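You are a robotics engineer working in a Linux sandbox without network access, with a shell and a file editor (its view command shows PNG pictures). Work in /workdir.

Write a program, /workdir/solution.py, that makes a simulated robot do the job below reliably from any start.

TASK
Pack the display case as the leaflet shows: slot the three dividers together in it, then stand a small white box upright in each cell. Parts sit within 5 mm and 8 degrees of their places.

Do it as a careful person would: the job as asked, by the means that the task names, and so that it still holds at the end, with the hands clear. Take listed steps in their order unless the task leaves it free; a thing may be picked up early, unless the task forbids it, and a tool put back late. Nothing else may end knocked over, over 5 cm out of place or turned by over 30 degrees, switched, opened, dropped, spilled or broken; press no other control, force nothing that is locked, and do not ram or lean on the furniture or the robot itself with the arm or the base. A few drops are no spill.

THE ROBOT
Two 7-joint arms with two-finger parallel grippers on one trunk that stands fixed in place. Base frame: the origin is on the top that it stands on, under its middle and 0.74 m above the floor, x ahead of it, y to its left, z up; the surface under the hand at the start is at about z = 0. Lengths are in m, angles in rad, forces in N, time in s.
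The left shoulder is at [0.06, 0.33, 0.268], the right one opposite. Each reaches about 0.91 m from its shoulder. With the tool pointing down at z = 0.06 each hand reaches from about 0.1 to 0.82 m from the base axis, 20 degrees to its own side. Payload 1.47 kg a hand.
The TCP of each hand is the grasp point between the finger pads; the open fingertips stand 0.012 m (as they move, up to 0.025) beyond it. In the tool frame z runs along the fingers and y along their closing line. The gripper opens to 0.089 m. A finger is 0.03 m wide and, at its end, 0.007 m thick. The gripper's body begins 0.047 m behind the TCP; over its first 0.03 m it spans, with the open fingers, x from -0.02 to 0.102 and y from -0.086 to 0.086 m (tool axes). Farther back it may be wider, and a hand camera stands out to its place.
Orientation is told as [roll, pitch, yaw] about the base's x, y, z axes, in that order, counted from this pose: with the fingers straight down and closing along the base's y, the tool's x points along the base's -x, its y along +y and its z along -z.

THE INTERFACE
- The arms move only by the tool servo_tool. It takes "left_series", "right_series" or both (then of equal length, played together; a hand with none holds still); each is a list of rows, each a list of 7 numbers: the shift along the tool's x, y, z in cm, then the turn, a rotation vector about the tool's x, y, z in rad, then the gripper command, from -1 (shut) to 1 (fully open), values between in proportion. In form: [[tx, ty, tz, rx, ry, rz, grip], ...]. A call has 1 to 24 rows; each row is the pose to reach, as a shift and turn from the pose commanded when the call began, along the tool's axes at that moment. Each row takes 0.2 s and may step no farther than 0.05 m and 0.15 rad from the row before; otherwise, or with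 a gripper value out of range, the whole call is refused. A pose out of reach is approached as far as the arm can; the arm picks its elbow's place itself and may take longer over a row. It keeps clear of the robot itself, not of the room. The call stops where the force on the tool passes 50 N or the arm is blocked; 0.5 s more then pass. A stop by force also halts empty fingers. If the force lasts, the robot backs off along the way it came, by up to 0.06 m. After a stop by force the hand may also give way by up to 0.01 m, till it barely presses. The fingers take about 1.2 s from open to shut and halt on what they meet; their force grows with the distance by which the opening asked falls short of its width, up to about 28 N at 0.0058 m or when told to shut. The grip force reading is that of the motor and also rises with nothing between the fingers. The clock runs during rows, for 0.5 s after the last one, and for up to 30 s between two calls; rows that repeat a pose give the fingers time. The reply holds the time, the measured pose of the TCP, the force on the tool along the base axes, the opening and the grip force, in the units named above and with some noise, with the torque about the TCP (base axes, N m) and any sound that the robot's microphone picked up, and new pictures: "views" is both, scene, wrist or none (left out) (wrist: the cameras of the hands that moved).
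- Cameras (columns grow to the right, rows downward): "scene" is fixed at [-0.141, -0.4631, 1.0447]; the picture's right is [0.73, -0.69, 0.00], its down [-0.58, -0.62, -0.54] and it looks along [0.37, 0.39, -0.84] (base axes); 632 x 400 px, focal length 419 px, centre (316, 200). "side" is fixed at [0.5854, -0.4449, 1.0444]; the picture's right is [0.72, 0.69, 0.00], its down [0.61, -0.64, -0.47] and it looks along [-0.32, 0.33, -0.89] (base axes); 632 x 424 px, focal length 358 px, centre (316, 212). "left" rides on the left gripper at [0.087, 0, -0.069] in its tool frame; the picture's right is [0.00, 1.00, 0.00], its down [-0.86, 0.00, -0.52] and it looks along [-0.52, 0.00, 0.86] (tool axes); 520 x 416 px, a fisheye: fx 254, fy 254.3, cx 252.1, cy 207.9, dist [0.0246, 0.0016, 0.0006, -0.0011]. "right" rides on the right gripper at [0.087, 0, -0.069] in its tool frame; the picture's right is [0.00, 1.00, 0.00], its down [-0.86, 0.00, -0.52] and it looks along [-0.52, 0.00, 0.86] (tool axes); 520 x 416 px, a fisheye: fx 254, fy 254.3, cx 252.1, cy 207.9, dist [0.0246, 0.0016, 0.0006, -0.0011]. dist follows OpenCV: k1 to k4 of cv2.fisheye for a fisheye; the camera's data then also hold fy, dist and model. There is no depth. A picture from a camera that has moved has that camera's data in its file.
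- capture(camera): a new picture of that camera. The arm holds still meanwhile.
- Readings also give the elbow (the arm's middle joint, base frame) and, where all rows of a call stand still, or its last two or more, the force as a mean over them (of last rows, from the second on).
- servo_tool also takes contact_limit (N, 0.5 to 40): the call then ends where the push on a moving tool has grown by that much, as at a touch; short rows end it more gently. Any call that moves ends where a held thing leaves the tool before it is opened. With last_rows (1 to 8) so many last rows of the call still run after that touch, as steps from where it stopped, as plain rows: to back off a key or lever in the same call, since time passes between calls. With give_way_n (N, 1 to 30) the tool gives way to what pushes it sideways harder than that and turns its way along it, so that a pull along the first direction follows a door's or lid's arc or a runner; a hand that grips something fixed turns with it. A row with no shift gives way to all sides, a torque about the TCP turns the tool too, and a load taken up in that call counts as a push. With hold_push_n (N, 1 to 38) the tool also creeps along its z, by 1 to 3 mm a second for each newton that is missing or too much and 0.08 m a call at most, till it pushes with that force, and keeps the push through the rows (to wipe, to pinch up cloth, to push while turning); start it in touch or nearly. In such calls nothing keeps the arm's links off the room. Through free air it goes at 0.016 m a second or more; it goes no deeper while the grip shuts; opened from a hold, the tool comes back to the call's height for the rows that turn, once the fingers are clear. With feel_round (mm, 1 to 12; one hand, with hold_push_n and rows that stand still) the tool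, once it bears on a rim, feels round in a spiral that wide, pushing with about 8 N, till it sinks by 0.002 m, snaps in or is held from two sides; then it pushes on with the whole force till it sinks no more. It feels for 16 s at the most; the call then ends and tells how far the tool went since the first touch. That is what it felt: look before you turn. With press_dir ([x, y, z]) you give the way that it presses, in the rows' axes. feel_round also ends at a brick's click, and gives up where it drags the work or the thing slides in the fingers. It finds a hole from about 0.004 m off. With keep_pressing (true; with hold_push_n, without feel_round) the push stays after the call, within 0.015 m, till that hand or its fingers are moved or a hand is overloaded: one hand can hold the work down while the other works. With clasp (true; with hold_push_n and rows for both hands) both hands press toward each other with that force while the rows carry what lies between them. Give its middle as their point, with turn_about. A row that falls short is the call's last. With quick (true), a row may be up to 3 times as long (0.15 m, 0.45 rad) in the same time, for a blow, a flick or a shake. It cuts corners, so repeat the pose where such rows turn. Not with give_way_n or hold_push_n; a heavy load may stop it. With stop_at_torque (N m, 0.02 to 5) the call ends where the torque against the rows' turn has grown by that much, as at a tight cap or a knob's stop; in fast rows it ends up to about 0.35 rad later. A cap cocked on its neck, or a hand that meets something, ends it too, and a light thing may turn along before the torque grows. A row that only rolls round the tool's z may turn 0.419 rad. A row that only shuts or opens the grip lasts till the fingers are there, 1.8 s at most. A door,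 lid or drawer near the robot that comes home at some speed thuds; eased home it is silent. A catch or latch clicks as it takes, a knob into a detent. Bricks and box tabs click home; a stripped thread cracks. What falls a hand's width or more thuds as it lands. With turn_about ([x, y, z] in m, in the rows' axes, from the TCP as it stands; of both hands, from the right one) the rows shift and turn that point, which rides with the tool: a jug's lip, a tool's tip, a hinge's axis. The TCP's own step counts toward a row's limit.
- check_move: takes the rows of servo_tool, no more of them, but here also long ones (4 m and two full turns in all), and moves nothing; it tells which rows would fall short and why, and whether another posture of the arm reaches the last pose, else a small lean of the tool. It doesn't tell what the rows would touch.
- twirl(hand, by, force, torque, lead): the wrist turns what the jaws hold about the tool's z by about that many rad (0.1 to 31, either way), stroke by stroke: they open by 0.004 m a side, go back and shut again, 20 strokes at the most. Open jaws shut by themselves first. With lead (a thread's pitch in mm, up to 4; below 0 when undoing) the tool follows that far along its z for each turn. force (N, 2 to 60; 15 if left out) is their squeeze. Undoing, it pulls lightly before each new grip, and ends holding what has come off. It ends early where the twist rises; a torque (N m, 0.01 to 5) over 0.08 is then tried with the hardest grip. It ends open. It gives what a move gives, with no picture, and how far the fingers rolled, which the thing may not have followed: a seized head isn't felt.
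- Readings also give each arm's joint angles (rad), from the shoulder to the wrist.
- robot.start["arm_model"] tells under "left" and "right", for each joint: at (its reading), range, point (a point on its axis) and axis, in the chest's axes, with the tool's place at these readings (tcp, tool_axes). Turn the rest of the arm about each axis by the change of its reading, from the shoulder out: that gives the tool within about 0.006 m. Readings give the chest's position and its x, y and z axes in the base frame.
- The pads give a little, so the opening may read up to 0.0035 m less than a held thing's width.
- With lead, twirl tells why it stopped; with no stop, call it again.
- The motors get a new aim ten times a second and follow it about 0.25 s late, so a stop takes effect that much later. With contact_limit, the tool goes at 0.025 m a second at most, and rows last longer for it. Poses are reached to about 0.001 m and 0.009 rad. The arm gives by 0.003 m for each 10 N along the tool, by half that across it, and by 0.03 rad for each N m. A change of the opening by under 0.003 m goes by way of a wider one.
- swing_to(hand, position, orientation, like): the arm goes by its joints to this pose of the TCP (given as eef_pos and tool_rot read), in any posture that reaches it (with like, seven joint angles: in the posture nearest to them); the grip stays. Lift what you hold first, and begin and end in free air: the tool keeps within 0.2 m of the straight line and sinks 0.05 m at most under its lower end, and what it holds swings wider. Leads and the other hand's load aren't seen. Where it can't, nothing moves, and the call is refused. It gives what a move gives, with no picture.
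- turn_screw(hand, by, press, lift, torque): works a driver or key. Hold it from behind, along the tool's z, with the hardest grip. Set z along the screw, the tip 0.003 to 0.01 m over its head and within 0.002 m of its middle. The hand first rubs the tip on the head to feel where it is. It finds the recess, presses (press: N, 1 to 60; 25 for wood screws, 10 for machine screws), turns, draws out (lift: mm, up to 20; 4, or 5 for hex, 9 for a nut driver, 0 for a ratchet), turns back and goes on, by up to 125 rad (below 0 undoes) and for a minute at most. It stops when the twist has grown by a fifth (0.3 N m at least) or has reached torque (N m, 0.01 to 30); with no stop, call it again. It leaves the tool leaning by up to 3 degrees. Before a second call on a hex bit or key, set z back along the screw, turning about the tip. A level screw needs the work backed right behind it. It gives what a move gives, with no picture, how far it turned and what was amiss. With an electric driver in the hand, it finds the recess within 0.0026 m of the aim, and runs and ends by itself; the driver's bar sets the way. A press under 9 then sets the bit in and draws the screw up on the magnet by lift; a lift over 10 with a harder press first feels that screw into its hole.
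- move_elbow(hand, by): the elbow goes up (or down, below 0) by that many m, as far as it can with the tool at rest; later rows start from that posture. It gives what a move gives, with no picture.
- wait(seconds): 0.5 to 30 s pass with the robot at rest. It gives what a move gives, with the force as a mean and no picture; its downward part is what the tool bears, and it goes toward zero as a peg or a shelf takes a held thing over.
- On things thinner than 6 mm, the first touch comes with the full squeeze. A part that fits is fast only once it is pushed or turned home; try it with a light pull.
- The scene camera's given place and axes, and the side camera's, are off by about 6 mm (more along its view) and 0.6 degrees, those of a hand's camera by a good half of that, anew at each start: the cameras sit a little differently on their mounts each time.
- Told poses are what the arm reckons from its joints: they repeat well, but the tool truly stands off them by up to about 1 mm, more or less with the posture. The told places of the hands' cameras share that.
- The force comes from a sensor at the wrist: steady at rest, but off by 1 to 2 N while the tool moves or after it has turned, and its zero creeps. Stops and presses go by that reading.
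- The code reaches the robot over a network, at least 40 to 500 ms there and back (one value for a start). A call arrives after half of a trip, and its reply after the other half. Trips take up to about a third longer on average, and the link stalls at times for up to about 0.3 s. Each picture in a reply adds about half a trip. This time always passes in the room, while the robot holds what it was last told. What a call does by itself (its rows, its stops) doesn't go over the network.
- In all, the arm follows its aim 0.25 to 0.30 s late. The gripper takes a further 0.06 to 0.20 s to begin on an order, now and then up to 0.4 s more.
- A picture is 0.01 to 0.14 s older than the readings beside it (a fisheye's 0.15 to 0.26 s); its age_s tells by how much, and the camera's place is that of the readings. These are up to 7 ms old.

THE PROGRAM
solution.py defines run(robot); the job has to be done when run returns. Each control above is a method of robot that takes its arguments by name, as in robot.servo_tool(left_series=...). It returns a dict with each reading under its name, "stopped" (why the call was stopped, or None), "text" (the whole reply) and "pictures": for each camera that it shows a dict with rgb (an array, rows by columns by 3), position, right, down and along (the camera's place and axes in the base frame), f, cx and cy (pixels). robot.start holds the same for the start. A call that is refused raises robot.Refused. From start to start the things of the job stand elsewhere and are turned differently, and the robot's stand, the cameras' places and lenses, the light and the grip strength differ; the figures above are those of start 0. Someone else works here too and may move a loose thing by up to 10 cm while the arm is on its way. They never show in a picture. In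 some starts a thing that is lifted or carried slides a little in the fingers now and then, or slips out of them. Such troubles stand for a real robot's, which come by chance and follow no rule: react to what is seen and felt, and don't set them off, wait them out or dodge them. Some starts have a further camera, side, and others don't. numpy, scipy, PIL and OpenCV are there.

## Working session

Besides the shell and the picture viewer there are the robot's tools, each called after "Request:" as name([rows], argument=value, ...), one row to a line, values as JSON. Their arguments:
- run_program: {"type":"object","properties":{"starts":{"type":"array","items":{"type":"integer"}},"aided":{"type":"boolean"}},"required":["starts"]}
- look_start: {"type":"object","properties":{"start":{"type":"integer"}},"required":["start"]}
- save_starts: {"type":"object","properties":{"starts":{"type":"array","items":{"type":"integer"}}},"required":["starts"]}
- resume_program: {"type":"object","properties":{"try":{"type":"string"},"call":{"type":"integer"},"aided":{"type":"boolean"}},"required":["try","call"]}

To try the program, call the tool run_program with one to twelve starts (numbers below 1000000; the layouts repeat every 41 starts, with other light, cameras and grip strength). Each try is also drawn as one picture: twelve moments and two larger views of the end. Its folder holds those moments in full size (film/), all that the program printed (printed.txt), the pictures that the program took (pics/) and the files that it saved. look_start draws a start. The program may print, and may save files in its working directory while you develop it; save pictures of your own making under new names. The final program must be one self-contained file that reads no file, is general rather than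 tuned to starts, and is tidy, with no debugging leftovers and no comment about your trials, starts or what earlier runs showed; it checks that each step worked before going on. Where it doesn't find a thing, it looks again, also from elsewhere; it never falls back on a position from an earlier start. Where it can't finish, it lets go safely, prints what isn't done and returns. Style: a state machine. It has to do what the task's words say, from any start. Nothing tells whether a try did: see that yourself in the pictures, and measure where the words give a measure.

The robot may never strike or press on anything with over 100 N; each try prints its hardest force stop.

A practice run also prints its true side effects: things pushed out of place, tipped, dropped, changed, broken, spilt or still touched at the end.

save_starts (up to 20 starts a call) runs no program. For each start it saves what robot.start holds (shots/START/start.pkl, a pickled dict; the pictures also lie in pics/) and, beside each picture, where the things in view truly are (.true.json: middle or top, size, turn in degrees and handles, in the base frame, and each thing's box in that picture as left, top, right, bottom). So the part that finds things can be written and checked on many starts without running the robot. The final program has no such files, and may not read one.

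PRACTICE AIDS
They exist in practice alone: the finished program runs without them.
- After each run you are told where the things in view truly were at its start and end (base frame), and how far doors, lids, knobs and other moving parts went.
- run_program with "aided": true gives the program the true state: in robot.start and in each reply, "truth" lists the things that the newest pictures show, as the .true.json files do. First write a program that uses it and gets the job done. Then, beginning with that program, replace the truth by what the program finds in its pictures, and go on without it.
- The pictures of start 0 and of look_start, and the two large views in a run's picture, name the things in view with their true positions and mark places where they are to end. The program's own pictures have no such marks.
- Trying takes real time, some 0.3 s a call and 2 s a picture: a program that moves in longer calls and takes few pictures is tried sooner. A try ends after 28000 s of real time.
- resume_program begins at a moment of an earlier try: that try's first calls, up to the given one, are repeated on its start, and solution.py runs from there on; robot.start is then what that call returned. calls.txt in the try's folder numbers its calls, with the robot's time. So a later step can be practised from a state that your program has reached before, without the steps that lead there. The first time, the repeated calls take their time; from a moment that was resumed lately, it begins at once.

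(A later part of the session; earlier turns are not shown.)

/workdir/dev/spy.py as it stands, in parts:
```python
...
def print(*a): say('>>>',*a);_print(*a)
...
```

```bash
cd /workdir/dev; cat t_m2.py; OMP_NUM_THREADS=1 python t_m2.py 039 | tail -40; sed -n 1,80p p3b_rescue.py
```

```text
import sys,glob,re
# outcome of each seizure in the logs: args run numbers
rows=[]
for r in sys.argv[1:]:
  for f in glob.glob(f'/workdir/runs/{r}_start*/out.txt'):
    L=open(f).read().split('\n');fd=None
    for i,l in enumerate(L):
        m=re.search(r'found (.*) (\d\.\d\d) \[(.*)\] tilt (\d+)',l)
        if m: fd=m
        m=re.search(r'#(\d+) rescue seize \w+ first (-?\d)',l)
        if m and 'div' in fd[1]:
            nxt=next((x for x in L[i+1:] if 'Setback' in x or 'lift_out' in x.split('->')[0] and '->' in x),'')
            res='ok' if 'regrasp' in nxt else (re.search(r'stand (\d+)',nxt) or [0,'met'])[1]+f'@{r}/{f.split("start")[1][:-8]}:{m[1]}'
            rows.append((m[2]!='0',int(float(fd[3].split()[2])),abs(int(fd[4])-90),res))
for span in(True,False): print('span' if span else 'pinch',*[f'{z}/{t}:{r}' for s,z,t,r in sorted(rows) if s==span and (span or r!='ok')],'| ok',sum(s==span and r=='ok' for s,z,t,r in rows))
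span 2/0:71@039/124:139 2/0:71@039/124:91 3/0:71@039/124:98 3/1:72@039/124:105 5/3:73@039/124:84 5/4:ok 5/5:72@039/128:116 6/6:73@039/128:77 7/7:71@039/128:63 7/7:73@039/128:70 10/3:ok 16/18:73@039/124:77 17/21:72@039/124:56 18/20:71@039/124:70 18/21:71@039/124:63 22/1:62@039/126:131 22/1:71@039/126:122 22/2:ok 31/0:ok 31/0:ok 44/4:ok 49/5:ok 50/2:ok 50/7:ok 52/4:ok 82/0:ok 86/4:ok 86/4:ok 87/2:ok 88/3:ok 90/3:ok 90/5:ok 91/3:ok 91/3:ok 93/0:ok 93/0:ok 93/4:ok 94/0:ok 94/1:ok | ok 24
pinch 23/28:0@039/126:95 88/1:met@039/132:88 | ok 41

# ------------------------------------------------------------------------------ planning for fallen parts

SPAN_ROLL = 0.14        # of the hand, so that one finger comes down beside a flat divider before the other
TIPPING_INSET = 0.007   # from the edge of a lying box to where the fingertips press on it
TIPPING_END = -0.034    # where they have got to, from that edge's foot, when the box is raised
TIPPING_LEAN = 0.5      # of that hand, away from the rising box
RAISED = 0.78           # the angle at which the box then stands
FOLLOW_THROUGH = 0.034  # by which the fingertips go down from there to push its foot under it
MOST_SLANT = 0.95       # of a hand that stands a box on the bench
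PINCH_LEANS = (0, 0.35, -0.35, 0.7, -0.7)
STANDOFF = 0.08
OPEN_GROUND = (0.3, 0)  # where both arms reach best


@dataclass
class Seizure:
    """One way to take a part as it lies."""
    grasp: np.ndarray   # the tool's pose in the part's frame once the fingers have shut
    reach: np.ndarray   # its pose there as the fingers arrive
    opening: float
    cost: float
    skew: float = 0     # the angle between the two poses
    first: int = 0      # where the fingers span a divider's height: the side of the one that leads
    arm: Arm = None

    def key(self):
        return tuple(self.reach.round(3).flat)


def regrasps_after(part, grasp):
    """A divider may have to be handed over; a box is righted by a quarter turn each time that it is stood down."""
    if part.kind == "box":
        return np.ceil((slant_of(grasp) - MOST_SLANT) / (np.pi / 2))
    return not suits_packing(part, grasp)


def seizures(part):
    """Pinches on all four edges, also somewhat askew, and for a divider spans across either face."""
    x, y, z = part.half
    for edge, end, lean in itertools.product(range(4), (0, np.pi), PINCH_LEANS):
        offsets = np.arange(0.01, (z if edge % 2 else x) - 0.008, 0.02)
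        for offset in (*offsets, *-offsets):
            grasp = pinch(part, end, offset, lean, edge)
            if part.distance(carry(part.pose @ grasp, CAMERA_PLACE)) < 0.028:
                continue
            cost = 0.7 * abs(lean) + 0.5 * abs(offset) / x + 2 * regrasps_after(part, grasp)
            yield Seizure(grasp, grasp, 2 * y + 0.008, cost + 1)
            for skew in (0, 0.25, -0.25, 0.5, -0.5):
                opening = min(2 * y / np.cos(skew) + 0.03 * abs(skew) + 0.016, FULL_OPENING)
                reach = grasp @ turned_about((0, 0, 0.012), (skew, 0, 0))
                yield Seizure(grasp, reach, opening, cost + 2.5 * abs(skew), abs(skew))
    offsets = np.arange(-0.1, 0.11, 0.02) if part.kind != "box" else np.zeros(0)
    for face, end, lean, first in itertools.product((-1, 1), (0, np.pi), (0, 0.35, -0.35), (-1, 1)):
        for offset in offsets[np.abs(offsets) < x - 0.018]:
            tips = frame((offset, 0, 0), (face * np.pi / 2, 0, 0)) @ tool_pose((0, 0, 0), end, lean)
            rolled = tips @ frame((0, first * 0.005, 0)) @ turned_about((0, first * z, 0), (first * SPAN_ROLL, 0, 0))
            tip = fingertip(FULL_OPENING)
            yield Seizure(backed_off(tips, tip - 0.003), backed_off(rolled, tip + 0.004), FULL_OPENING,
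                          2.6 + 20 * abs(offset) + 2 * abs(lean), SPAN_ROLL, first)


def way_in(reach):
    """The poses by which the hand comes down to `reach`, the last stretch along its fingers."""
    before = backed_off(reach, 0.04)
    return [at_height(before, max(before[2, 3] + 0.03, HAND_FLOOR + 0.04)), before, reach]


def swept_hand(poses, opening):
    balls = hand_balls(opening)
    balls[balls[:, 3] > 0.015, 3] += 0.004
    return np.concatenate([placed_balls(shifted(a, share * (b - a)[:3, 3]), balls)
                           for a, b in zip(poses, poses[1:]) for share in (0, 0.15, 0.35, 0.6, 0.8)])


def spot_of(pose):
    return tuple((pose[:2, 3] / 0.04).round())
```

```bash
cd /workdir/dev; ls /workdir/runs | cut -c1-3 | uniq | tr '\n' ' '; OMP_NUM_THREADS=1 python t_m2.py 028 029 030 031 032 033 034 035 036 037 038 | head -1 | fold -w 200; grep -n "^CARD\|^SIZES\|^FINGER\|^FULL\|def fingertip" -A3 p1_geometry.py p2_arm.py | cut -c1-190| head -50
```

```text
004 005 006 007 008 009 010 011 012 013 014 015 016 017 018 019 020 021 022 023 024 025 026 027 028 029 030 031 032 033 034 035 036 037 038 039 span 1/1:10@038/148:96 2/0:ok 2/0:ok 17/20:0@038/129:49 19/22:46@038/129:28 22/5:54@038/129:42 24/3:55@038/129:35 32/1:ok 43/4:ok 45/5:ok 45/7:ok 45/14:62@038/145:40 59/8:ok 82/0:ok 82/0:ok 88/0:38@03
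8/150:86 89/1:ok 89/2:53@038/138:82 89/2:ok 90/0:ok 91/0:42@038/157:66 91/0:ok 91/2:ok 92/2:ok 92/2:ok 92/4:ok 93/0:66@038/147:111 93/1:55@038/157:92 93/1:ok 93/1:ok 94/1:63@038/147:118 | ok 19
p1_geometry.py:19:CARD = 0.003
p1_geometry.py:20:SIZES = {
p1_geometry.py-21-    "case": (0.247, 0.174, 0.080),
p1_geometry.py-22-    "short divider": (0.179, CARD, 0.088),
p1_geometry.py-23-    "long divider": (0.239, CARD, 0.088),
--
p1_geometry.py:40:FULL_OPENING = 0.089
p1_geometry.py:41:FINGER_WIDTH = 0.030
p1_geometry.py:42:FINGER_THICKNESS = 0.007
p1_geometry.py-43-WRIST_LENGTH = 0.247        # from the TCP back to the level of the wrist's pitch joint
p1_geometry.py-44-WRIST_OFFSET = 0.076        # from the tool's axis to that joint
p1_geometry.py-45-CAMERA_PLACE = np.array([0.087, 0.0, -0.069])
--
p1_geometry.py:50:FINGERS_DOWN = np.diag([1.0, -1.0, -1.0, 1.0])
p1_geometry.py-51-
p1_geometry.py-52-
p1_geometry.py-53-def first_of(items):
--
p2_arm.py:12:def fingertip(opening):
p2_arm.py-13-    """How far the fingertips stand beyond the TCP; they swing on links 55 mm long."""
p2_arm.py-14-    return np.sqrt(0.055 ** 2 - (opening / 2 - 0.009) ** 2) - 0.030
p2_arm.py-15-
```

```bash
cd /workdir/dev; cat p2_arm.py
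```

```text
# ------------------------------------------------------------------------------ the arms

SWING_HEIGHT = 0.37
HAND_FLOOR = 0.19       # the lowest that any part of an empty hand travels


class Setback(Exception):
    """A step did not turn out as planned."""


def fingertip(opening):
    """How far the fingertips stand beyond the TCP; they swing on links 55 mm long."""
    return np.sqrt(0.055 ** 2 - (opening / 2 - 0.009) ** 2) - 0.030


def hand_balls(opening):
    """Balls (x, y, z, radius) in the tool frame that enclose the gripper, its camera and the wrist."""
    tip = fingertip(opening)
    balls = [(0.087, 0, -0.069, 0.022), (0.055, 0, -0.105, 0.02), (-0.05, 0, -0.11, 0.03),
             (0, 0, -0.09, 0.045), (0, 0, -0.135, 0.05), (0, 0, -0.19, 0.048), (0, 0, -0.25, 0.055)]
    for side in (-1, 1):
        pad = opening / 2 + 0.004
        balls += [(x, side * pad, tip - z, 0.004) for x in (-0.011, 0, 0.011) for z in (0.004, 0.018, 0.032)]
        balls += [(0, side * (pad + 0.011), tip - 0.052, 0.015), (0, side * (pad + 0.018), tip - 0.072, 0.02)]
    return np.array(balls)


def placed_balls(pose, balls):
    return np.c_[carry(pose, balls[:, :3]), balls[:, 3]]


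class Arm:
    """One arm: its readings, its kinematics and its moves in base-frame poses."""

    def __init__(self, robot, name, readings):
        self.robot, self.name, self.readings = robot, name, readings
        model = robot.start["arm_model"][name]
        chest = np.array(robot.start["chest position"])
        self.rest = np.array(model["at"])
        self.limits = np.array(model["range"])
        self.points = np.array(model["point"]) + chest
        self.axes = unit(np.array(model["axis"]))
        self.rest_tool = frame(model["tcp"] + chest)
        self.rest_tool[:3, :3] = np.transpose(model["tool_axes"])
        self.shoulder = self.points[0]
        self.side = np.sign(self.shoulder[1])
        self.other = self.hold = None
        self.aim = self.pose
        self.asked_opening = FULL_OPENING
        self.camera_mount = inverse(self.pose) @ camera_pose(robot.start["pictures"][name])
        self.camera_error = np.zeros(7)     # shift, turn and relative error of the focal length
        self.parking = self.outward(2.15, 0.45, 0.42)
        self.aside = self.outward(0.4, 0.33, 0.43)  # on the way there, clear of the other hand
        self.parked_balls = self.link_balls(self.elbow_up(self.parking))

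    def reading(self, what):
        return np.array(self.readings[f"{self.name}_{what}"])

    @property
    def pose(self):
        turn = Rotation.from_euler("xyz", self.reading("tool_rot")).as_rotvec()
        return frame(self.reading("eef_pos"), turn) @ HALF_TURN @ FINGERS_DOWN

    @property
    def joints(self):
        return self.reading("joint angles")

    @property
    def opening(self):
        return float(self.reading("width"))

    @property
    def parked(self):
        return apart(self.pose, self.parking)[0] < 0.02

    @property
    def holds(self):
        return bool(self.hold) and self.grips(self.hold.width)

    def grips(self, width):
        return 0.85 * width - 0.0015 < self.opening < 1.22 * width + 0.001

    # kinematics

    def links(self, joints):
        """How each link is displaced from its place in the arm model."""
        pose, result = np.eye(4), []
        for point, axis, angle in zip(self.points, self.axes, joints - self.rest):
            turn = frame(rotvec=axis * angle)
            turn[:3, 3] = point - turn[:3, :3] @ point
            pose = pose @ turn
            result.append(pose)
        return np.array(result)

    def skeleton(self, joints):
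        """The joints' points and axes, and the tool's pose."""
        links = self.links(joints)
        points = np.einsum("nij,nj->ni", links[:, :3, :3], self.points) + links[:, :3, 3]
        axes = np.einsum("nij,nj->ni", links[:, :3, :3], self.axes)
        return points, axes, links[-1] @ self.rest_tool

    def solve(self, pose, joints):
        """Joint angles near `joints` that put the tool at `pose`, or None."""
        for _ in range(60):
            points, axes, tool = self.skeleton(joints)
            error = np.r_[pose[:3, 3] - tool[:3, 3], 0.3 * rotvec_of(pose @ inverse(tool))]
            if np.linalg.norm(error) < 1e-3:
                return joints
            jacobian = np.r_[np.cross(axes, tool[:3, 3] - points).T, 0.3 * axes.T]
            for _ in range(2):
                step = jacobian.T @ np.linalg.solve(jacobian @ jacobian.T + 1e-4 * np.eye(6), error)
                at_limit = np.where(step > 0, joints >= self.limits[:, 1], joints <= self.limits[:, 0])
                jacobian = jacobian * ~at_limit
            joints = np.clip(joints + step / max(1.0, np.abs(step).max() / 0.25), *self.limits.T)
        return None

    def azimuth(self, position):
        return np.arctan2(position[1] - self.shoulder[1], position[0] - self.shoulder[0])

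    def outward(self, angle, radius, z, lean=0.0):
        """The pose at `radius` from the arm's column, by `angle` to its own side, with the camera outside."""
        heading = self.side * angle
        return tool_pose((*(self.shoulder[:2] + radius * np.array([np.cos(heading), np.sin(heading)])), z), heading, lean)

    def gate_to(self, pose):
        """The pose near `pose` at which a swing from or to the parking place ends."""
        gate = self.outward(np.clip(self.side * self.azimuth(pose[:3, 3]), -1.0, 2.1), 0.33, SWING_HEIGHT + 0.02)
        return gate @ frame(rotvec=(0, 0, -np.clip(self.span_and_roll(pose)[1], -1.5, 1.5)))

    def span_and_roll(self, pose):
        """With the elbow up: the distance from shoulder to wrist, and the camera's turn from outward."""
        reach = pose[:3, 3] - WRIST_LENGTH * pose[:3, 2] - self.shoulder
        x, y, z = reach @ pose[:3, :3]
        return np.hypot(np.hypot(x, y) - WRIST_OFFSET, z), np.arctan2(y, x)

    def strain(self, pose):
        """0 for an easy pose, growing toward the limits of the arm, infinite beyond them."""
        span, roll = self.span_and_roll(pose)
        shares = np.array([(span - 0.57) / 0.068, (0.19 - span) / 0.062, (abs(roll) - 2.0) / 0.8])
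        return np.inf if shares.max() > 1 else np.sum(np.maximum(shares, 0) ** 2)

    def elbow_up(self, pose):
        """The joint angles for `pose` with the elbow high."""
        _, roll = self.span_and_roll(pose)
        azimuth = self.azimuth(pose[:3, 3] - WRIST_LENGTH * pose[:3, 2])
        return self.solve(pose, np.array([-self.side * azimuth, -0.2, 0, 2.1, 0, 1.24, self.side * roll]))

    def link_balls(self, joints):
        """Balls that enclose the column, the upper arm and the forearm; the first three never move."""
        points, axes, _ = self.skeleton(joints)
        axes = -self.side * axes
        shoulder, upper, elbow, wrist = points[1], points[2], points[3], points[5]
        along = unit(upper - shoulder)
        back = axes[4] * np.sign(axes[4] @ (elbow - wrist))
        balls = [(*shoulder[:2], z, 0.05) for z in (0.05, 0.11, 0.17)]
        balls += [(*(shoulder + along * s), 0.055) for s in (0, 0.13, 0.2)]
        balls += [(*(shoulder + along * s + axes[1] * 0.075), 0.055) for s in (0, 0.06, 0.12)]
        balls += [(*elbow, 0.06), (*(elbow - axes[3] * 0.07), 0.055)]
        balls += [(*(wrist + back * 0.27 - axes[3] * 0.04), 0.055)]
        balls += [(*(wrist + back * s), 0.05) for s in (0, 0.13, 0.2)]
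        balls += [(*(wrist + back * s - axes[5] * 0.05), 0.045) for s in (0, 0.07)]
        return np.array(balls)

    def balls(self):
        return np.r_[self.link_balls(self.joints), placed_balls(self.pose, hand_balls(self.opening))]

    # moves

    def rows(self, poses):
        grip = 2 * self.asked_opening / FULL_OPENING - 1
        rows, turn = [], np.zeros(3)
        for pose in poses:
            step = inverse(self.aim) @ pose
            short = rotvec_of(step)
            turn = min(short, short - 2 * np.pi * unit(short), key=lambda option: np.linalg.norm(option - turn))
            rows.append(np.r_[100 * step[:3, 3], turn, grip].tolist())
        return {f"{self.name}_series": rows}

    def note(self, reply, aim):
        """Takes in a reply; tells whether the tool got to `aim`."""
        self.readings.update(reply)
        distance, angle = apart(aim, self.pose)
        arrived = not reply["stopped"] and distance < 0.005 and angle < 0.04
        self.aim = between(self.pose, aim, 0.7) if arrived else self.pose
        return arrived

    def move(self, *poses, step=0.04, rest=0, **options):
        """Goes through `poses` in straight lines; tells whether the tool got to the last one."""
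        path, previous = [], self.aim
        for pose in poses:
            distance, angle = apart(previous, pose)
            count = max(1, int(np.ceil(max(distance / step, angle / min(0.13, 5 * step)))))
            path += [between(previous, pose, (k + 1) / count) for k in range(count)]
            previous = pose
        path += [previous] * rest
        for first in range(0, len(path), 24):
            part = path[first:first + 24]
            if not self.note(self.robot.servo_tool(**self.rows(part), **options), part[-1]):
                return False
        return True

    def settle(self, pose):
        """Trims away what the tool still lacks of `pose`."""
        for _ in range(3):
            distance, angle = apart(self.pose, pose)
            if distance < 0.0005 and angle < 0.004:
                return
            self.aim = self.pose
            self.move(pose, step=0.01, rest=1)

    def can_follow(self, poses):
        if len(poses) > 24:
            poses = poses[:2] + [poses[round(k)] for k in np.linspace(2, len(poses) - 2, 21)] + poses[-1:]
        return "fall short" not in self.robot.check_move(**self.rows(poses))["text"]

    def may_swing(self, pose):
        """Whether the pose is high and near enough for a swing, whose way is not known exactly."""
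        near = np.linalg.norm(pose[:2, 3] - self.shoulder[:2]) < 0.46
        aside = self.side * pose[1, 3] > 0.42
        return pose[2, 3] > SWING_HEIGHT and near and slant_of(pose) < 0.8 and (aside or self.other.parked)

    def swing(self, pose):
        """Goes to `pose` by the joints, ending with the elbow up."""
        angles = Rotation.from_matrix((pose @ FINGERS_DOWN @ HALF_TURN)[:3, :3]).as_euler("xyz")
        joints = self.elbow_up(pose)
        if joints is None:
            return False
        try:
            reply = self.robot.swing_to(hand=self.name, position=pose[:3, 3].tolist(),
                                        orientation=angles.tolist(), like=joints.tolist())
        except self.robot.Refused:
            return False
        return self.note(reply, pose)

    def set_opening(self, opening):
        self.asked_opening = float(np.clip(opening, 0, FULL_OPENING))
        self.move(self.aim)

    def withdraw(self):
        """Goes back along the fingers and then up, till the hand is clear of what stands on the bench."""
        balls = placed_balls(self.aim, hand_balls(self.opening))
        clear = self.aim[2, 3] + HAND_FLOOR - (balls[:, 2] - balls[:, 3]).min()
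        if self.aim[2, 3] < clear - 0.01:
            self.move(backed_off(self.aim, 0.03), step=0.01)
            self.move(at_height(self.aim, max(clear, self.aim[2, 3])), step=0.025)

    def come_to_rest(self):
        self.readings.update(self.robot.wait(seconds=0.8))

    def look(self):
        self.come_to_rest()
        return View(self.robot.capture(camera=self.name)["pictures"][self.name], self)
```

```bash
cd /workdir/dev; for f in exp*.py; do echo "$f: $(grep -m1 '#' $f | cut -c1-110) [$(grep -c 'straddle' $f)]"; done; grep -h -A4 "rescue seize .* first -\?1" /workdir/runs/03[0-8]_*/out.txt | grep -B1 -A2 "stop seize.* \(1[0-9]\|2[0-3]\)\.[0-9 ]\]" | cut -c1-150 | head -30;  grep -h -A4 "rescue seize .* first -\?1" /workdir/runs/039_start128/out.txt | cut -c1-150 | head -40
```

```text
exp1.py:  [0]
exp10.py:  [0]
exp11.py:  [0]
exp12.py:  [0]
exp13.py: # forced drops, to practise the rescue [0]
exp2.py:  [0]
exp3.py:     # one-finger pivot [0]
exp4.py: # forced drops, to gather pictures of fallen parts [0]
exp5.py: # forced drops, to practise the rescue [0]
exp6.py: # boxes laid flat on purpose, to practise tipping and dragging [0]
exp7.py:  [0]
exp8.py:  [0]
exp9.py:  [0]
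480 #42 rescue seize right first 1 cost 3.8 slant 0.2 at [60.  9.  0.] suits False
   stop seize row 5 (right hand): the force on the tool changed [225.1 146.7  23.2] F [-0.1, -0.4, 0.5]
546 #42 seize right -> lift_out
>>> Setback: the short divider is not in the fingers, which stand 54 mm apart
--
1222 #96 rescue seize right first 1 cost 3.0 slant 0.1 at [-20.  -9.   0.] suits False
   stop seize row 5 (right hand): the force on the tool changed [519.3 -71.9  19.5] F [-0.4, 0.0, 0.9]
   stop seize row 7 (right hand): the force on the tool changed [507.2 -70.4  14.8] F [-0.1, 0.3, 0.5]
1268 #96 seize right -> lift_out
>>> Setback: the short divider is not in the fingers, which stand 10 mm apart
--
1326 #103 rescue seize right first 1 cost 2.6 slant 0.1 at [0. 9. 0.] suits False
   stop seize row 7 (right hand): the force on the tool changed [546.2 -43.2  12.6] F [-0.1, -0.1, 0.8]
1370 #103 seize right -> lift_out
1377 #103 lift_out right -> regrasp
--
1569 #118 rescue seize left first -1 cost 3.4 slant 0.1 at [40.  9.  0.] suits False
   stop seize row 6 (left hand): the force on the tool changed  [448.5 403.2  17.4] F [-0.1, 0.0, 0.5]
   stop seize row 7 (left hand): the force on the tool changed  [460.8 402.8  12.9] F [0.0, 0.1, 0.3]
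1620 #118 seize left -> lift_out
1627 #118 lift_out left -> regrasp
789 #63 rescue seize right first 1 cost 3.4 slant 0.0 at [-40.  -9.   0.] suits False
   stop seize row 3 (right hand): the force on the tool changed [414.7 -58.6  18.1] F [0.1, -0.1, 0.7]
838 #63 seize right -> lift_out
   stop lift_out row 1 (right hand): the held thing left the tool; [416.  -55.9  22.9] F [-0.1, -0.7, 1.4]
>>> Setback: the long divider is not in the fingers, which stand 71 mm apart
--
902 #70 rescue seize right first 1 cost 3.4 slant 0.0 at [40.  9.  0.] suits False
   stop seize row 4 (right hand): the force on the tool changed [415.5 -57.8  18.3] F [-0.2, -0.7, 1.3]
954 #70 seize right -> lift_out
>>> Setback: the long divider is not in the fingers, which stand 73 mm apart
   stop recover row 2 (right hand): the force on the tool changed [416.7 -54.4  23.3] F [-0.2, -0.6, 1.8]
--
1017 #77 rescue seize left first -1 cost 3.4 slant 0.0 at [40.  9.  0.] suits False
   stop seize row 3 (left hand): the force on the tool changed  [412.5 -57.7  17.5] F [0.0, 0.1, 0.8]
1073 #77 seize left -> lift_out
>>> Setback: the long divider is not in the fingers, which stand 73 mm apart
   stop recover row 2 (left hand): the force on the tool changed  [413.8 -57.1  22.1] F [1.3, 1.5, 2.0]
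--
1140 #84 rescue seize right first 1 cost 3.8 slant 0.1 at [60.  9.  0.] suits False
   stop seize row 3 (right hand): the force on the tool changed [427.6 -65.3  16.4] F [-0.2, -0.6, 0.7]
1205 #84 seize right -> lift_out
1213 #84 lift_out right -> regrasp
1213 #84 regrasp right -> show
--
1664 #116 rescue seize right first 1 cost 4.2 slant 0.1 at [80. -9.  0.] suits False
   stop seize row 2 (right hand): the force on the tool changed [145.6 -70.7  16.4] F [0.1, -0.1, 0.6]
1714 #116 seize right -> lift_out
>>> Setback: the long divider is not in the fingers, which stand 72 mm apart
1724 #116 recover right -> search
```

```bash
cd /workdir/runs/039_start124; ls; grep -n "" calls.txt | awk -F: '$1>0' | grep -n " 11[5-9][0-9]\.\| 12[01][0-9]\." | cut -c1-260 | head -20
```

```text
calls.txt
film
film.png
log.pkl
out.txt
pics
printed.txt
solution.py
599:599:599 1150.5 s servo_tool
600:600:600 1152.2 s swing_to
601:601:601 1153.5 s wait
602:602:602 1153.6 s capture
603:603:603 1173.1 s check_move
604:604:604 1178.5 s servo_tool
605:605:605 1182.8 s servo_tool
606:606:606 1185.2 s swing_to
607:607:607 1185.3 s check_move
608:608:608 1186.1 s servo_tool
609:609:609 1191.5 s servo_tool
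610:610:610 1196.9 s servo_tool
611:611:611 1198.5 s servo_tool
612:612:612 1199.5 s servo_tool
613:613:613 1200.6 s servo_tool
614:614:614 1201.6 s servo_tool
615:615:615 1204.1 s servo_tool
616:616:616 1204.9 s servo_tool
617:617:617 1207.1 s servo_tool
618:618:618 1209.4 s servo_tool
```

```bash
cd /workdir/dev; sed -n 1,52p p1_geometry.py; sed -n 80,200p p3b_rescue.py
```

```text
"""Packs the display case: short divider, two long dividers, then six boxes, far row first.

Poses are 4 x 4 matrices in the base frame. A part's own frame lies at its middle, with x along
its length, y across its thickness and z up.
"""
import copy
import functools
import itertools
from dataclasses import dataclass, replace

import cv2
import numpy as np
from scipy import ndimage
from scipy.optimize import least_squares, linear_sum_assignment
from scipy.spatial.transform import Rotation

# ------------------------------------------------------------------------------ sizes (m)

CARD = 0.003
SIZES = {
    "case": (0.247, 0.174, 0.080),
    "short divider": (0.179, CARD, 0.088),
    "long divider": (0.239, CARD, 0.088),
    "stand": (0.239, 0.127, 0.088),     # the three dividers as they wait side by side
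    "plate": (0.180, 0.180, 0.008),     # the foot of their stand
    "box": (0.115, 0.050, 0.115),
    "leaflet": (0.420, 0.004, 0.297),
}
PARTS = ("long divider", "short divider", "box")
TAB = 0.006             # by which the short divider's upper half is longer, at each end
ROW_PITCH = 0.057           # from one row of cells to the next
COLUMN_PITCH = 0.122
STAND_SLOTS = (("short divider", -0.062), ("long divider", 0.0), ("long divider", 0.062))
STAND_FLOOR = SIZES["plate"][2]
LEAFLET_LEAN = 0.49         # rad from upright
BOARD_BEHIND_CASE = 0.455   # from the middle of the case to the bench's back board
BENCH_BESIDE_CASE = 0.6     # from there to either end of the bench
BENCH_FRONT = -0.06

FULL_OPENING = 0.089
FINGER_WIDTH = 0.030
FINGER_THICKNESS = 0.007
WRIST_LENGTH = 0.247        # from the TCP back to the level of the wrist's pitch joint
WRIST_OFFSET = 0.076        # from the tool's axis to that joint
CAMERA_PLACE = np.array([0.087, 0.0, -0.069])

# ------------------------------------------------------------------------------ geometry

UP = np.array([0.0, 0.0, 1.0])
FINGERS_DOWN = np.diag([1.0, -1.0, -1.0, 1.0])



@dataclass
class Tipping:
    """The shut fingers press on a lying box by one edge and draw it back, as one tips a book off a shelf."""
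    hinge: np.ndarray   # on the edge below, which stays on the bench; x is level, toward the end that rises
    risen: float        # the angle at which the box lies
    turn: float         # of the hand, from the hinge's x
    arm: Arm = None
    grasp: np.ndarray = None    # in which the other hand takes the raised end, if it gets there

    @property
    def key(self):
        return spot_of(self.hinge), self.turn

    def stroke(self):
        """The tool's first and last pose."""
        x, _, z = carry(frame(rotvec=(0, -self.risen, 0)), (TIPPING_INSET, 0, SIZES["box"][1]))
        hand = tool_pose((FINGER_THICKNESS, 0, fingertip(0)), self.turn)
        return [self.hinge @ frame((tips, 0, z), (0, -TIPPING_LEAN, 0)) @ hand for tips in (x, TIPPING_END)]

    def outcome(self, pose, angle):
        return self.hinge @ frame(rotvec=(0, self.risen - angle, 0)) @ inverse(self.hinge) @ pose


class Rescue:
    """Works out how to get a fallen part back into a grasp that suits packing."""

    def __init__(self, bench, part):
        self.bench, self.part = bench, part
        solids = bench.solids([part])
        self.to_solids = np.array([inverse(solid.pose)[:3] for solid in solids])
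        self.halves = np.array([solid.half for solid in solids])

    def gap(self, balls):
        """The least gap between the balls and the bench with all that is on it."""
        local = self.to_solids[..., :3] @ balls[:, :3].T + self.to_solids[..., 3:]
        outside = np.maximum(np.abs(local) - self.halves[..., None], 0)
        distances = np.sqrt((outside ** 2).sum(axis=1).min(axis=0))
        return min((distances - balls[:, 3]).min(), self.bench.room(balls, self.bench.things))

    def tightness(self, poses, opening):
        gap = self.gap(swept_hand(poses, opening))
        return max(0, 1 - gap / 0.008) if gap > 0.0015 else np.inf

    def strain(self, poses):
        """What it costs the arms to take up their poses ({arm: pose}); infinite where a link would touch."""
        cost = sum(arm.strain(pose) for arm, pose in poses.items())
        links = {arm: arm.parked_balls for arm in self.bench.arms}
        for arm, pose in poses.items():
            joints = arm.elbow_up(pose) if np.isfinite(cost) else None
            if joints is None or abs(joints[6]) > 2.9:
                return np.inf
            links[arm] = arm.link_balls(joints)
        for arm, pose in poses.items():
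            hand = placed_balls(pose, hand_balls(0.05))
            gap = min(self.gap(links[arm][3:]) - 0.01, ball_gap(hand, links[arm][:6]) - 0.014,
                      ball_gap(np.r_[links[arm], hand], links[arm.other]) - 0.018)
            cost += max(0, 1 - gap / 0.04) if gap > 0 else np.inf
        return cost

    def worst_strain(self, stages):
        worst = max(arm.strain(pose) for poses in stages for arm, pose in poses.items())
        for poses in stages:
            if np.isfinite(worst):
                worst = max(worst, self.strain(poses))
        return worst

    def easiest_arm(self, poses):
        """(cost, arm) for the arm that goes through the poses most easily."""
        return min(((self.worst_strain([{arm: pose} for pose in poses]), arm) for arm in self.bench.arms), key=first_of)

    def seizure(self, pose, barred):
        """The best way to take the part if it lies at `pose`, rather unlike the barred ones; or None."""
        failed = list({way.key: way.skew for way in self.seizures if way.key in barred}.values())
        options = [(way.cost + slant_of(pose @ way.reach) * (2.5 if way.first else 1) + failed.count(way.skew), way)
                   for way in self.seizures if (pose @ way.reach)[2, 2] < 0.1 and way.key not in barred]
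        best, least = None, np.inf
        for cost, option in sorted(options, key=first_of):
            if cost > least - 0.2:
                break
            reach = pose @ option.reach
            if not option.first and reach[2, 3] < abs(reach[2, 1]) * option.opening / 2:
                continue
            shut = (pose @ option.grasp @ frame((0, -0.007 * option.first, -0.007))) if option.first else reach
            path = [*way_in(reach), shut, shifted(shut, 0.1 * UP)]
            cost += self.tightness(path, option.opening)
            if cost < least and self.gap(placed_balls(reach, hand_balls(width_in(self.part, option.grasp)))) < 0:
                continue
            if cost < least and self.part.kind != "box" and not suits_packing(self.part, option.grasp):
                cost += 0.15 * min((cost for _, cost in self.takeovers(option.grasp)), default=np.inf)
            if cost < least:
                strain, arm = self.easiest_arm([path[0], reach])
                if cost + strain < least:
                    best, least = replace(option, arm=arm), cost + strain
        return best

    def seizures(self):
        return list(seizures(self.part))

    def takeovers(self, given):
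        """The grasps, with their costs, in which the other hand can take a divider out of the grasp `given`."""
        giver = placed_balls(given, hand_balls(min(width_in(self.part, given) + 0.016, FULL_OPENING)))
        taker = hand_balls(approach_opening(self.part))
        by_an_end = [(pinch(self.part, end, 0, 0, edge), 20) for end in (0, np.pi) for edge in (1, 3)]
        gaps = [(grasp, cost, ball_gap(giver, placed_balls(grasp, taker)))
                for grasp, cost in (*grasps(self.part, TAKING_OFFSETS), *by_an_end)]
        return [(grasp, cost + 4 * max(0, 1 - gap / 0.03)) for grasp, cost, gap in gaps if gap > 0.012]

    def meeting(self, giver, given, taken):
        """The pose in mid-air at which both arms best reach their grasps on the part, or None."""
        wrists = [backed_off(grasp, WRIST_LENGTH)[:3, 3] for grasp in (given, taken)]
        left = giver.side * unit(wrists[0] - wrists[1])
        ahead = unit(np.cross(left, wrists[0] + wrists[1] + 1e-4))
        level = np.eye(4)
        level[:3, :3] = ahead, left, np.cross(ahead, left)
        options = []
        for x, pitch, yaw in itertools.product((0.33, 0.27), np.arange(-3, 3.1, 0.4), (0, -0.35, 0.35)):
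            pose = upright((x, 0, 0.37), yaw) @ frame(rotvec=(0, pitch, 0)) @ level
            tools = {giver: pose @ given, giver.other: pose @ taken}
            options.append((sum(slant_of(tool) - 0.5 * tool[0, 2] for tool in tools.values()) + abs(yaw), pose, tools))
```

```bash
cd /workdir/dev; sed -n 1,125p p3_plan.py; grep -n "^class Hold" -A95 p4_vision.py
```

```text
# ------------------------------------------------------------------------------ planning

MAST = np.array([(0.03, 0, 0.085, 0.04), (0, 0, 0.03, 0.045), (-0.07, 0, 0.085, 0.04)]
                + [(*point, 0.024) for point in np.linspace((0, 0, 0.1), (-0.19, 0, 0.75), 20)])
CARRY_FLOOR = 0.145     # the lowest that a load's underside travels
# A long divider is held off its middle, where the fingers would land on the short one.
PICKING_OFFSETS = {"box": (0, -0.02, 0.02), "short divider": (0, 0.02), "long divider": (0.03, 0.05)}
TAKING_OFFSETS = {"short divider": (0, -0.03, 0.03, -0.055, 0.055), "long divider": (0.03, -0.03, 0.055, -0.055)}


@dataclass
class Transfer:
    """One way to take a part and put it somewhere."""
    arm: Arm
    part: Thing
    grasp: np.ndarray   # the tool's pose in the part's frame
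    goal: np.ndarray    # the part's pose when put down
    cost: float
    packs: bool         # False if the part is only stood elsewhere

    @property
    def key(self):
        return self.arm, self.part, *self.grasp.round(3).flat, *self.goal.round(2).flat


class Bench:
    """What is known to stand on the bench, and the ways round it."""

    def __init__(self, arms):
        self.arms = arms
        self.things = []
        self.stand = None

    def all(self, kind, packed=None):
        return [t for t in self.things if kind in t.kind and packed in (None, t.packed)]

    @property
    def case(self):
        return next(iter(self.all("case")), None)

    @property
    def packing(self):
        """The case and what is in it."""
        return [thing for thing in self.things if thing.packed or thing is self.case]

    def solids(self, skip=()):
        """The things in detail, with what holds the case and the dividers, and the arms."""
        def block(kind, owner, middle, size):
            return Thing(kind, at_height(owner, 0) @ frame(middle), size=size)

        case, (length, width, height) = self.case.pose, SIZES["case"]
        solids = [thing for thing in self.things if thing not in (*skip, self.case)]
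        solids.append(block("lining", case, (0, 0, CARD / 2), (length - CARD, width - CARD, CARD)))
        for s in (-1, 1):
            for kind, inset in (("wall", CARD / 2), ("lining", 3 * CARD / 2)):
                solids += [block(kind, case, (s * (length - inset) / 2, 0, height / 2), (CARD / 2, width - inset, height)),
                           block(kind, case, (0, s * (width - inset) / 2, height / 2), (length - inset, CARD / 2, height))]
            solids += [block("bracket", case, (s * (length / 2 + 0.004), 0, 0.015), (0.006, width + 0.012, 0.03)),
                       block("bracket", case, (s * (length / 2 + 0.016), 0, 0.002), (0.03, width + 0.012, 0.004))]
        if self.stand:
            solids.append(block("plate", self.stand.pose, (0, 0, STAND_FLOOR / 2), SIZES["plate"]))
            solids += [block("jaws", self.stand.pose, (x, y, 0.015), (0.024, 0.024, 0.03))
                       for x in (-0.055, 0.055) for _, y in STAND_SLOTS]
        return solids + [block("flange", frame(arm.shoulder), (0, 0, 0.006), (0.11, 0.11, 0.012)) for arm in self.arms]

    def room(self, balls, skip=()):
        """The least gap between the balls and the bench, its back board, the things and the mast."""
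        points, radii = balls[:, :3], balls[:, 3]
        gaps = [points[:, 2]] + [thing.distance(points) for thing in self.things if thing not in skip]
        if self.case:
            gaps.append(self.case.middle[0] + BOARD_BEHIND_CASE - points[:, 0])
        return min([ball_gap(balls, MAST)] + [(gap - radii).min() for gap in gaps])

    def leeway(self, arm, pose, joints, opening, other, load=None, skip=()):
        """The least gap round the arm, its hand and its load (balls in the tool frame); `other` is the other arm."""
        links = arm.link_balls(joints)
        hand = placed_balls(pose, hand_balls(opening))
        moving = np.r_[links[3:], hand]
        gap = min(self.room(moving, skip), ball_gap(moving, other) - 0.018, ball_gap(hand, links[:6]) - 0.014)
        if load is not None:
            load = placed_balls(pose, load)
            gap = min(gap, self.room(load, skip), ball_gap(load, np.r_[links, other]), load[:, 2].min() - 0.05)
        return gap

    def free_places(self, part):
        """Upright poses of `part` on the bench, clear of everything; the roomy and central ones first."""
        places = lattice(np.arange(0.22, 0.56, 0.04), np.arange(-0.48, 0.49, 0.04), np.arange(4) * np.pi / 4)
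        poses = [upright((x, y, part.half[2]), yaw) for x, y, yaw in places]
        skins = np.array([carry(pose, part.skin()) for pose in poses])
        rooms = np.min([thing.distance(skins).min(axis=1) for thing in (*self.solids([part]), self.case)], axis=0)
        costs = np.hypot(places[:, 0] - 0.35, places[:, 1]) + 8 * np.maximum(0.09 - rooms, 0)
        return [poses[k] for k in np.argsort(costs) if rooms[k] > 0.025]

    def ways(self, arm, start, end):
        """Paths from `start` to `end`, shortest first; each turns the hand the way its wrist allows."""
        a, b = start[:3, 3], end[:3, 3]
        headings = []
        for pose in (start, end):
            nominal = arm.azimuth(pose[:3, 3]) + arm.span_and_roll(pose)[1]
            headings.append(nominal + wrap(heading_of(pose) - nominal))
        tilts = [inverse(upright(pose[:3, 3], heading_of(pose))) @ pose for pose in (start, end)]
        z = (a[2] + b[2]) / 2
        vias = [[]] + [[(x, (a[1] + b[1]) / 2, z)] for x in (0.2, 0.27, 0.34, 0.41)]
        vias += [[(x, a[1], a[2]), (x, b[1], b[2])] for x in (0.27, 0.34, 0.41)]
        vias += [[(b[0], a[1], z)], [(a[0], b[1], z)]]
        for radius in (0.27, 0.34, 0.44):
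            angles = np.linspace(arm.azimuth(a), arm.azimuth(b), 4)
            vias.append([(*(arm.shoulder[:2] + radius * np.array([np.cos(t), np.sin(t)])), z) for t in angles])
        for top in (max(a[2], b[2]), 0.36):
            vias.append([(*a[:2], max(a[2], top)), (*b[:2], max(b[2], top))])
        lines = [np.array([a, *via, b]) for via in vias]
        lengths = [np.r_[0, np.cumsum(np.linalg.norm(np.diff(line, axis=0), axis=1) + 1e-6)] for line in lines]
        for line, length in sorted(zip(lines, lengths), key=lambda pair: pair[1][-1]):
            for window in ((0, 1), (0.3, 0.7), (0.5, 1), (0, 0.5)):
                turning = np.hypot(headings[1] - headings[0], apart(*tilts)[1]) / (window[1] - window[0])
                path = []
                for share in np.linspace(0, 1, 2 + int(max(length[-1] / 0.04, turning / 0.13)))[1:]:
                    position = [np.interp(share * length[-1], length, axis) for axis in line.T]
                    turned = np.interp(share, window, (0, 1))
                    path.append(upright(position, np.interp(turned, (0, 1), headings)) @ between(*tilts, turned))
                yield path

    def routes(self, arm, start, end, opening, load=None, skip=()):
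        """The clear paths from `start` to `end`; those that pass something narrowly come last."""
431:class Hold:
432-    """A part in the fingers, watched for sliding by comparing its pattern with the picture of the grip."""
433-
434-    def __init__(self, part, grasp):
435-        self.part, self.grasp, self.width = part, grasp, width_in(part, grasp)
436-
437-    def possible_poses(self):
438-        """Poses in the tool frame to which the part may have slid between the pads."""
439-        slides = lattice(np.arange(-3, 4) * 0.005, [0], np.arange(-2, 6) * 0.005, [0], np.arange(-20, 21) * 0.06, [0])
440-        return frames(slides[:, :3], slides[:, 3:]) @ inverse(self.grasp)
441-
442-    def correct(self, pose):
443-        """Takes over a measured pose in the tool frame, as far as the pads leave the part free."""
444-        if self.width == CARD:
445-            pose = turned_about(pose[:3, 3], np.cross(pose[:3, 1], (0, np.sign(pose[1, 1]), 0))) @ pose
446-            pose = shifted(pose, (0, -pose[1, 3], 0))
447-        self.grasp = inverse(pose)
448-
449-    def watch(self, view):
450-        """Takes note of the pattern of the part, which is upright and pinched at its top."""
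451-        part = self.part
452-        part.pose = view.tool @ inverse(self.grasp)
453-        measure(part, view, 0.004, [], (0.002, 0.002, 0.0002))
454-        self.grasp = self.first_grasp = inverse(part.pose) @ view.tool
455-        x, _, z = part.half
456-        near = np.sign(self.grasp[0, 0])
457-        held_at = near * self.grasp[0, 3]
458-        if part.kind == "box":
459-            top = np.arange(held_at - 0.03, x - BOX_ROUNDING, 0.001)
460-            path = np.r_[lattice(top, [z]), lattice([x], np.arange(z - 0.01, -z + 0.015, -0.003))]
461-            across, self.stride, self.blur = np.linspace(-0.0215, 0.0215, 24), 0.003, 1.8
462-        else:
463-            path = lattice(np.arange(max(-x, held_at - 0.07), x + 0.009, 0.001), [z])
464-            across, self.stride, self.blur = (-0.001, 0, 0.001), 0.0015, 0.8
465-        self.points = np.array([[(near * along, side, height) for side in across] for along, height in path])
466-        self.shown = ((np.abs(path[:, 0] - held_at + 0.003) > 0.022) | (part.kind == "box"))[:, None, None]
467-        self.slide = np.zeros(5)
468-        self.pattern = self.patterns(view.blurred(self.blur), [self.slide])[0]
469-
470-    def slid(self, slide):
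471-        """The part's pose in the tool frame after a shift (x, y, z) and a turn (y, z) round the pinch."""
472-        return inverse(self.first_grasp) @ frame(slide[:3]) @ turned_about(self.first_grasp[:3, 3], (0, *slide[3:]))
473-
474-    def patterns(self, view, slides):
475-        """For each slide the fine detail, free of shadows, that the view shows where the part would be."""
476-        points = np.array([carry(view.tool @ self.slid(slide), self.points.reshape(-1, 3)) for slide in slides])
477-        colours = view.sample(points)[0].reshape(-1, *self.points.shape) + 8
478-        detail = np.log(colours.sum(axis=-1, keepdims=True))
479-        detail -= ndimage.gaussian_filter1d(detail, 3, axis=1)
480-        if self.part.kind == "box":
481-            detail = np.concatenate([detail, 2 * pinkness(colours)[..., None]], axis=-1)
482-            detail -= detail.mean(axis=2, keepdims=True)
483-            detail -= 0.7 * ndimage.gaussian_filter1d(detail, 5, axis=1)
484-        return unit((np.tanh(detail / 0.3) * self.shown).reshape(len(slides), -1))
485-
486-    def polish(self, view, slide, scale):
487-        """Gauss-Newton steps from `slide`; gives the agreement and the slide that they end with."""
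488-        for share in (0.5, 0.5, 0.3, 0.3, 0.2, 0.2, 0.1, 0.1, 0.1, 0.1):
489-            probes = np.diag(scale * share)
490-            slopes = (self.patterns(view, slide + probes) - self.patterns(view, slide - probes)).T / 2
491-            step = np.linalg.lstsq(slopes, self.pattern - self.patterns(view, [slide])[0], rcond=None)[0] @ probes
492-            trials = np.clip(slide + np.outer((0, 0.5, 1, 2, 4), step), *SLIDE_LIMITS)
493-            agreements = self.patterns(view, trials) @ self.pattern
494-            slide = trials[agreements.argmax()]
495-        return agreements.max(), slide
496-
497-    def update(self, view):
498-        """Finds how the part now sits in the fingers; gives how well its pattern agrees with that (up to 1)."""
499-        view = view.blurred(self.blur)
500-        unmoved = self.patterns(view, [self.slide])[0] @ self.pattern
501-        if unmoved > 0.85:
502-            return unmoved
503-        scale = self.stride * np.array([1, 0.6, 1, 20, 15])
504-        slides = lattice(*[np.arange(np.ceil(low / s), high // s + 1) * s for low, high, s in zip(*SLIDE_LIMITS, scale)])
505-        scores = np.concatenate([self.patterns(view, chunk) @ self.pattern
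506-                                 for chunk in np.array_split(slides, 1 + len(slides) // 200)])
507-        results = [(unmoved, self.slide), self.polish(view, self.slide, scale)]
508-        for _ in range(6):
509-            slide = slides[scores.argmax()]
510-            scores[np.all(np.abs(slides - slide) < 2.5 * scale, axis=1)] = -1
511-            results.append(self.polish(view, slide, scale))
512-
513-        def doubt(result):
514-            """A slide is believed only if it explains the picture much better; parts slide down, not along."""
515-            along, _, _, pitch, _ = change = result[1] - self.slide
516-            return np.log(1.02 - result[0]) + 0.45 * change.any() + (along / 0.006) ** 2 + (pitch / 0.2) ** 2
517-
518-        agreement, self.slide = min(results, key=doubt)
519-        self.grasp = inverse(self.slid(self.slide))
520-        return agreement
```

```bash
cd /workdir/dev; grep -n "def width_in" -A4 p*.py | head; grep -n "def turned_about\|def tool_pose\|def backed_off\|def slant_of\|def tilt_of\|def yaw_of\|def lifted" -A6 p1_geometry.py p3_plan.py | cut -d- -f3- | cut -c1-150; python - <<'E'
import pickle
L=pickle.load(open('/workdir/runs/039_start124/log.pkl','rb'))
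print([t for t in L[91]['truth'] if 'long' in t['name']])
E
ls *res*; sed -n '/DROP short/,$p' /workdir/runs/039_start125/out.txt | grep -v "found\|stop" | cut -c1-150 | sed -n 14,60p
```

```text
p3_plan.py:203:def width_in(part, grasp):
p3_plan.py-204-    return 2 * part.half[np.abs(grasp[:3, 1]).argmax()]
p3_plan.py-205-
p3_plan.py-206-
p3_plan.py-207-def quarter_turn(count):
p1_geometry.py:102:def yaw_of(pose):
    return np.arctan2(pose[1, 0], pose[0, 0])


p1_geometry.py:106:def tilt_of(pose):
    return np.arccos(np.clip(pose[2, 2], -1, 1))


def heading_of(tool):
    """Where the camera's side of a tool would point if its fingers were swung straight down."""
    return np.arctan2(tool[1, 0] + tool[0, 1], tool[0, 0] - tool[1, 1])

p1_geometry.py:115:def slant_of(tool):
    return np.pi - tilt_of(tool)


p1_geometry.py:119:def turned_about(point, rotvec):
    return frame(point, rotvec) @ frame(-np.array(point))


p1_geometry.py:123:def backed_off(tool, distance):
    return tool @ frame((0, 0, -distance))


def rotvec_of(pose):
    return Rotation.from_matrix(pose[:3, :3]).as_rotvec()


p1_geometry.py:142:def tool_pose(position, heading, lean=0.0):
    """Fingers down, the camera's side toward `heading`; a positive lean raises the camera."""
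    return upright(position, heading) @ frame(rotvec=(0, -lean, 0)) @ FINGERS_DOWN


def camera_pose(picture):
    return np.r_[np.transpose([picture[key] for key in ("right", "down", "along", "position")]), [(0, 0, 0, 1)]]

p3_plan.py:190:def lifted(part, pose):
    return at_height(pose, CARRY_FLOOR + np.abs(pose[2, :3]) @ part.half)


def load_balls(part, grasp):
    points = carry(inverse(grasp), part.skin())
    return np.c_[points, np.zeros(len(points))]
[{'name': 'long divider', 'centre': [0.436, 0.336, 0.002], 'size': [0.239, 0.003, 0.088], 'yaw': -80.0, 'tilt': 90, 'foot_top_z': [0.0, 0.003]}, {'name': 'long divider', 'centre': [0.369, 0.558, 0.052], 'size': [0.239, 0.003, 0.088], 'yaw': -102.0, 'tilt': 0, 'foot_top_z': [0.008, 0.096]}]
p3b_rescue.py
>>> Setback: the short divider is not in the fingers, which stand 0 mm apart
306 #30 recover left -> search
326 #33 search left -> find_fallen
356 #37 examine left -> judge
356 #37 rescue seize right first 0 cost 0.7 slant 0.3 at [10.   0.  38.5] suits True
389 #37 seize right -> ease_up
394 #37 ease_up right -> lift_out
401 #37 lift_out right -> regrasp
401 #37 regrasp right -> show
   corrected [-0.5  0.  -0.6] [0.  0.4 0. ] err [ 0.2 -0.1 -0.6 -0.1]
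415 #39 show right -> level
427 #40 level right -> bring
   miss [0. 0.] 81.8
   miss [2.5 2.5] 66.2
   miss [-2.5 -2.5] 68.2
   miss [ 2.5 -0.5] 45.8
   miss [ 5.  -0.5] 45.9
   miss [-5.  -0.5] 45.8
   miss [-2.5 -0.5] 45.8
   miss [ 0.  -0.5] 45.7
>>> Setback: the short divider does not go in
581 #50 recover right -> remeasure_case
613 #55 remeasure_case right -> regrasp
613 #55 regrasp right -> show
   corrected [-0.6  0.8  0.3] [-0.  -0.1  0. ] err [ 0.7 -0.9  0.5  0.4]
632 #57 show right -> level
643 #58 level right -> bring
   miss [0. 0.] 44.6
   miss [2.5 0. ] 45.7
   miss [-2.5  0. ] 49.0
   miss [5. 0.] 43.9
   miss [-5.  0.] 71.0
   miss [7.5 0. ] 71.0
   miss [-7.5  0. ] 45.9
>>> Setback: the short divider does not go in
774 #67 recover right -> regrasp
774 #67 regrasp right -> show
   corrected [0.2 0.8 0. ] [ 0.  0. -0.] err [-0.1 -0.1 -0.1  0.3]
792 #69 show right -> level
803 #70 level right -> bring
   miss [0. 0.] 46.5
   miss [-2.5  0. ] 46.0
   miss [2.5 0. ] 46.0
   miss [-5.  0.] 49.1
   miss [5. 0.] 46.0
   miss [7.5 0. ] 45.8
   miss [-7.5  0. ] 48.8
```

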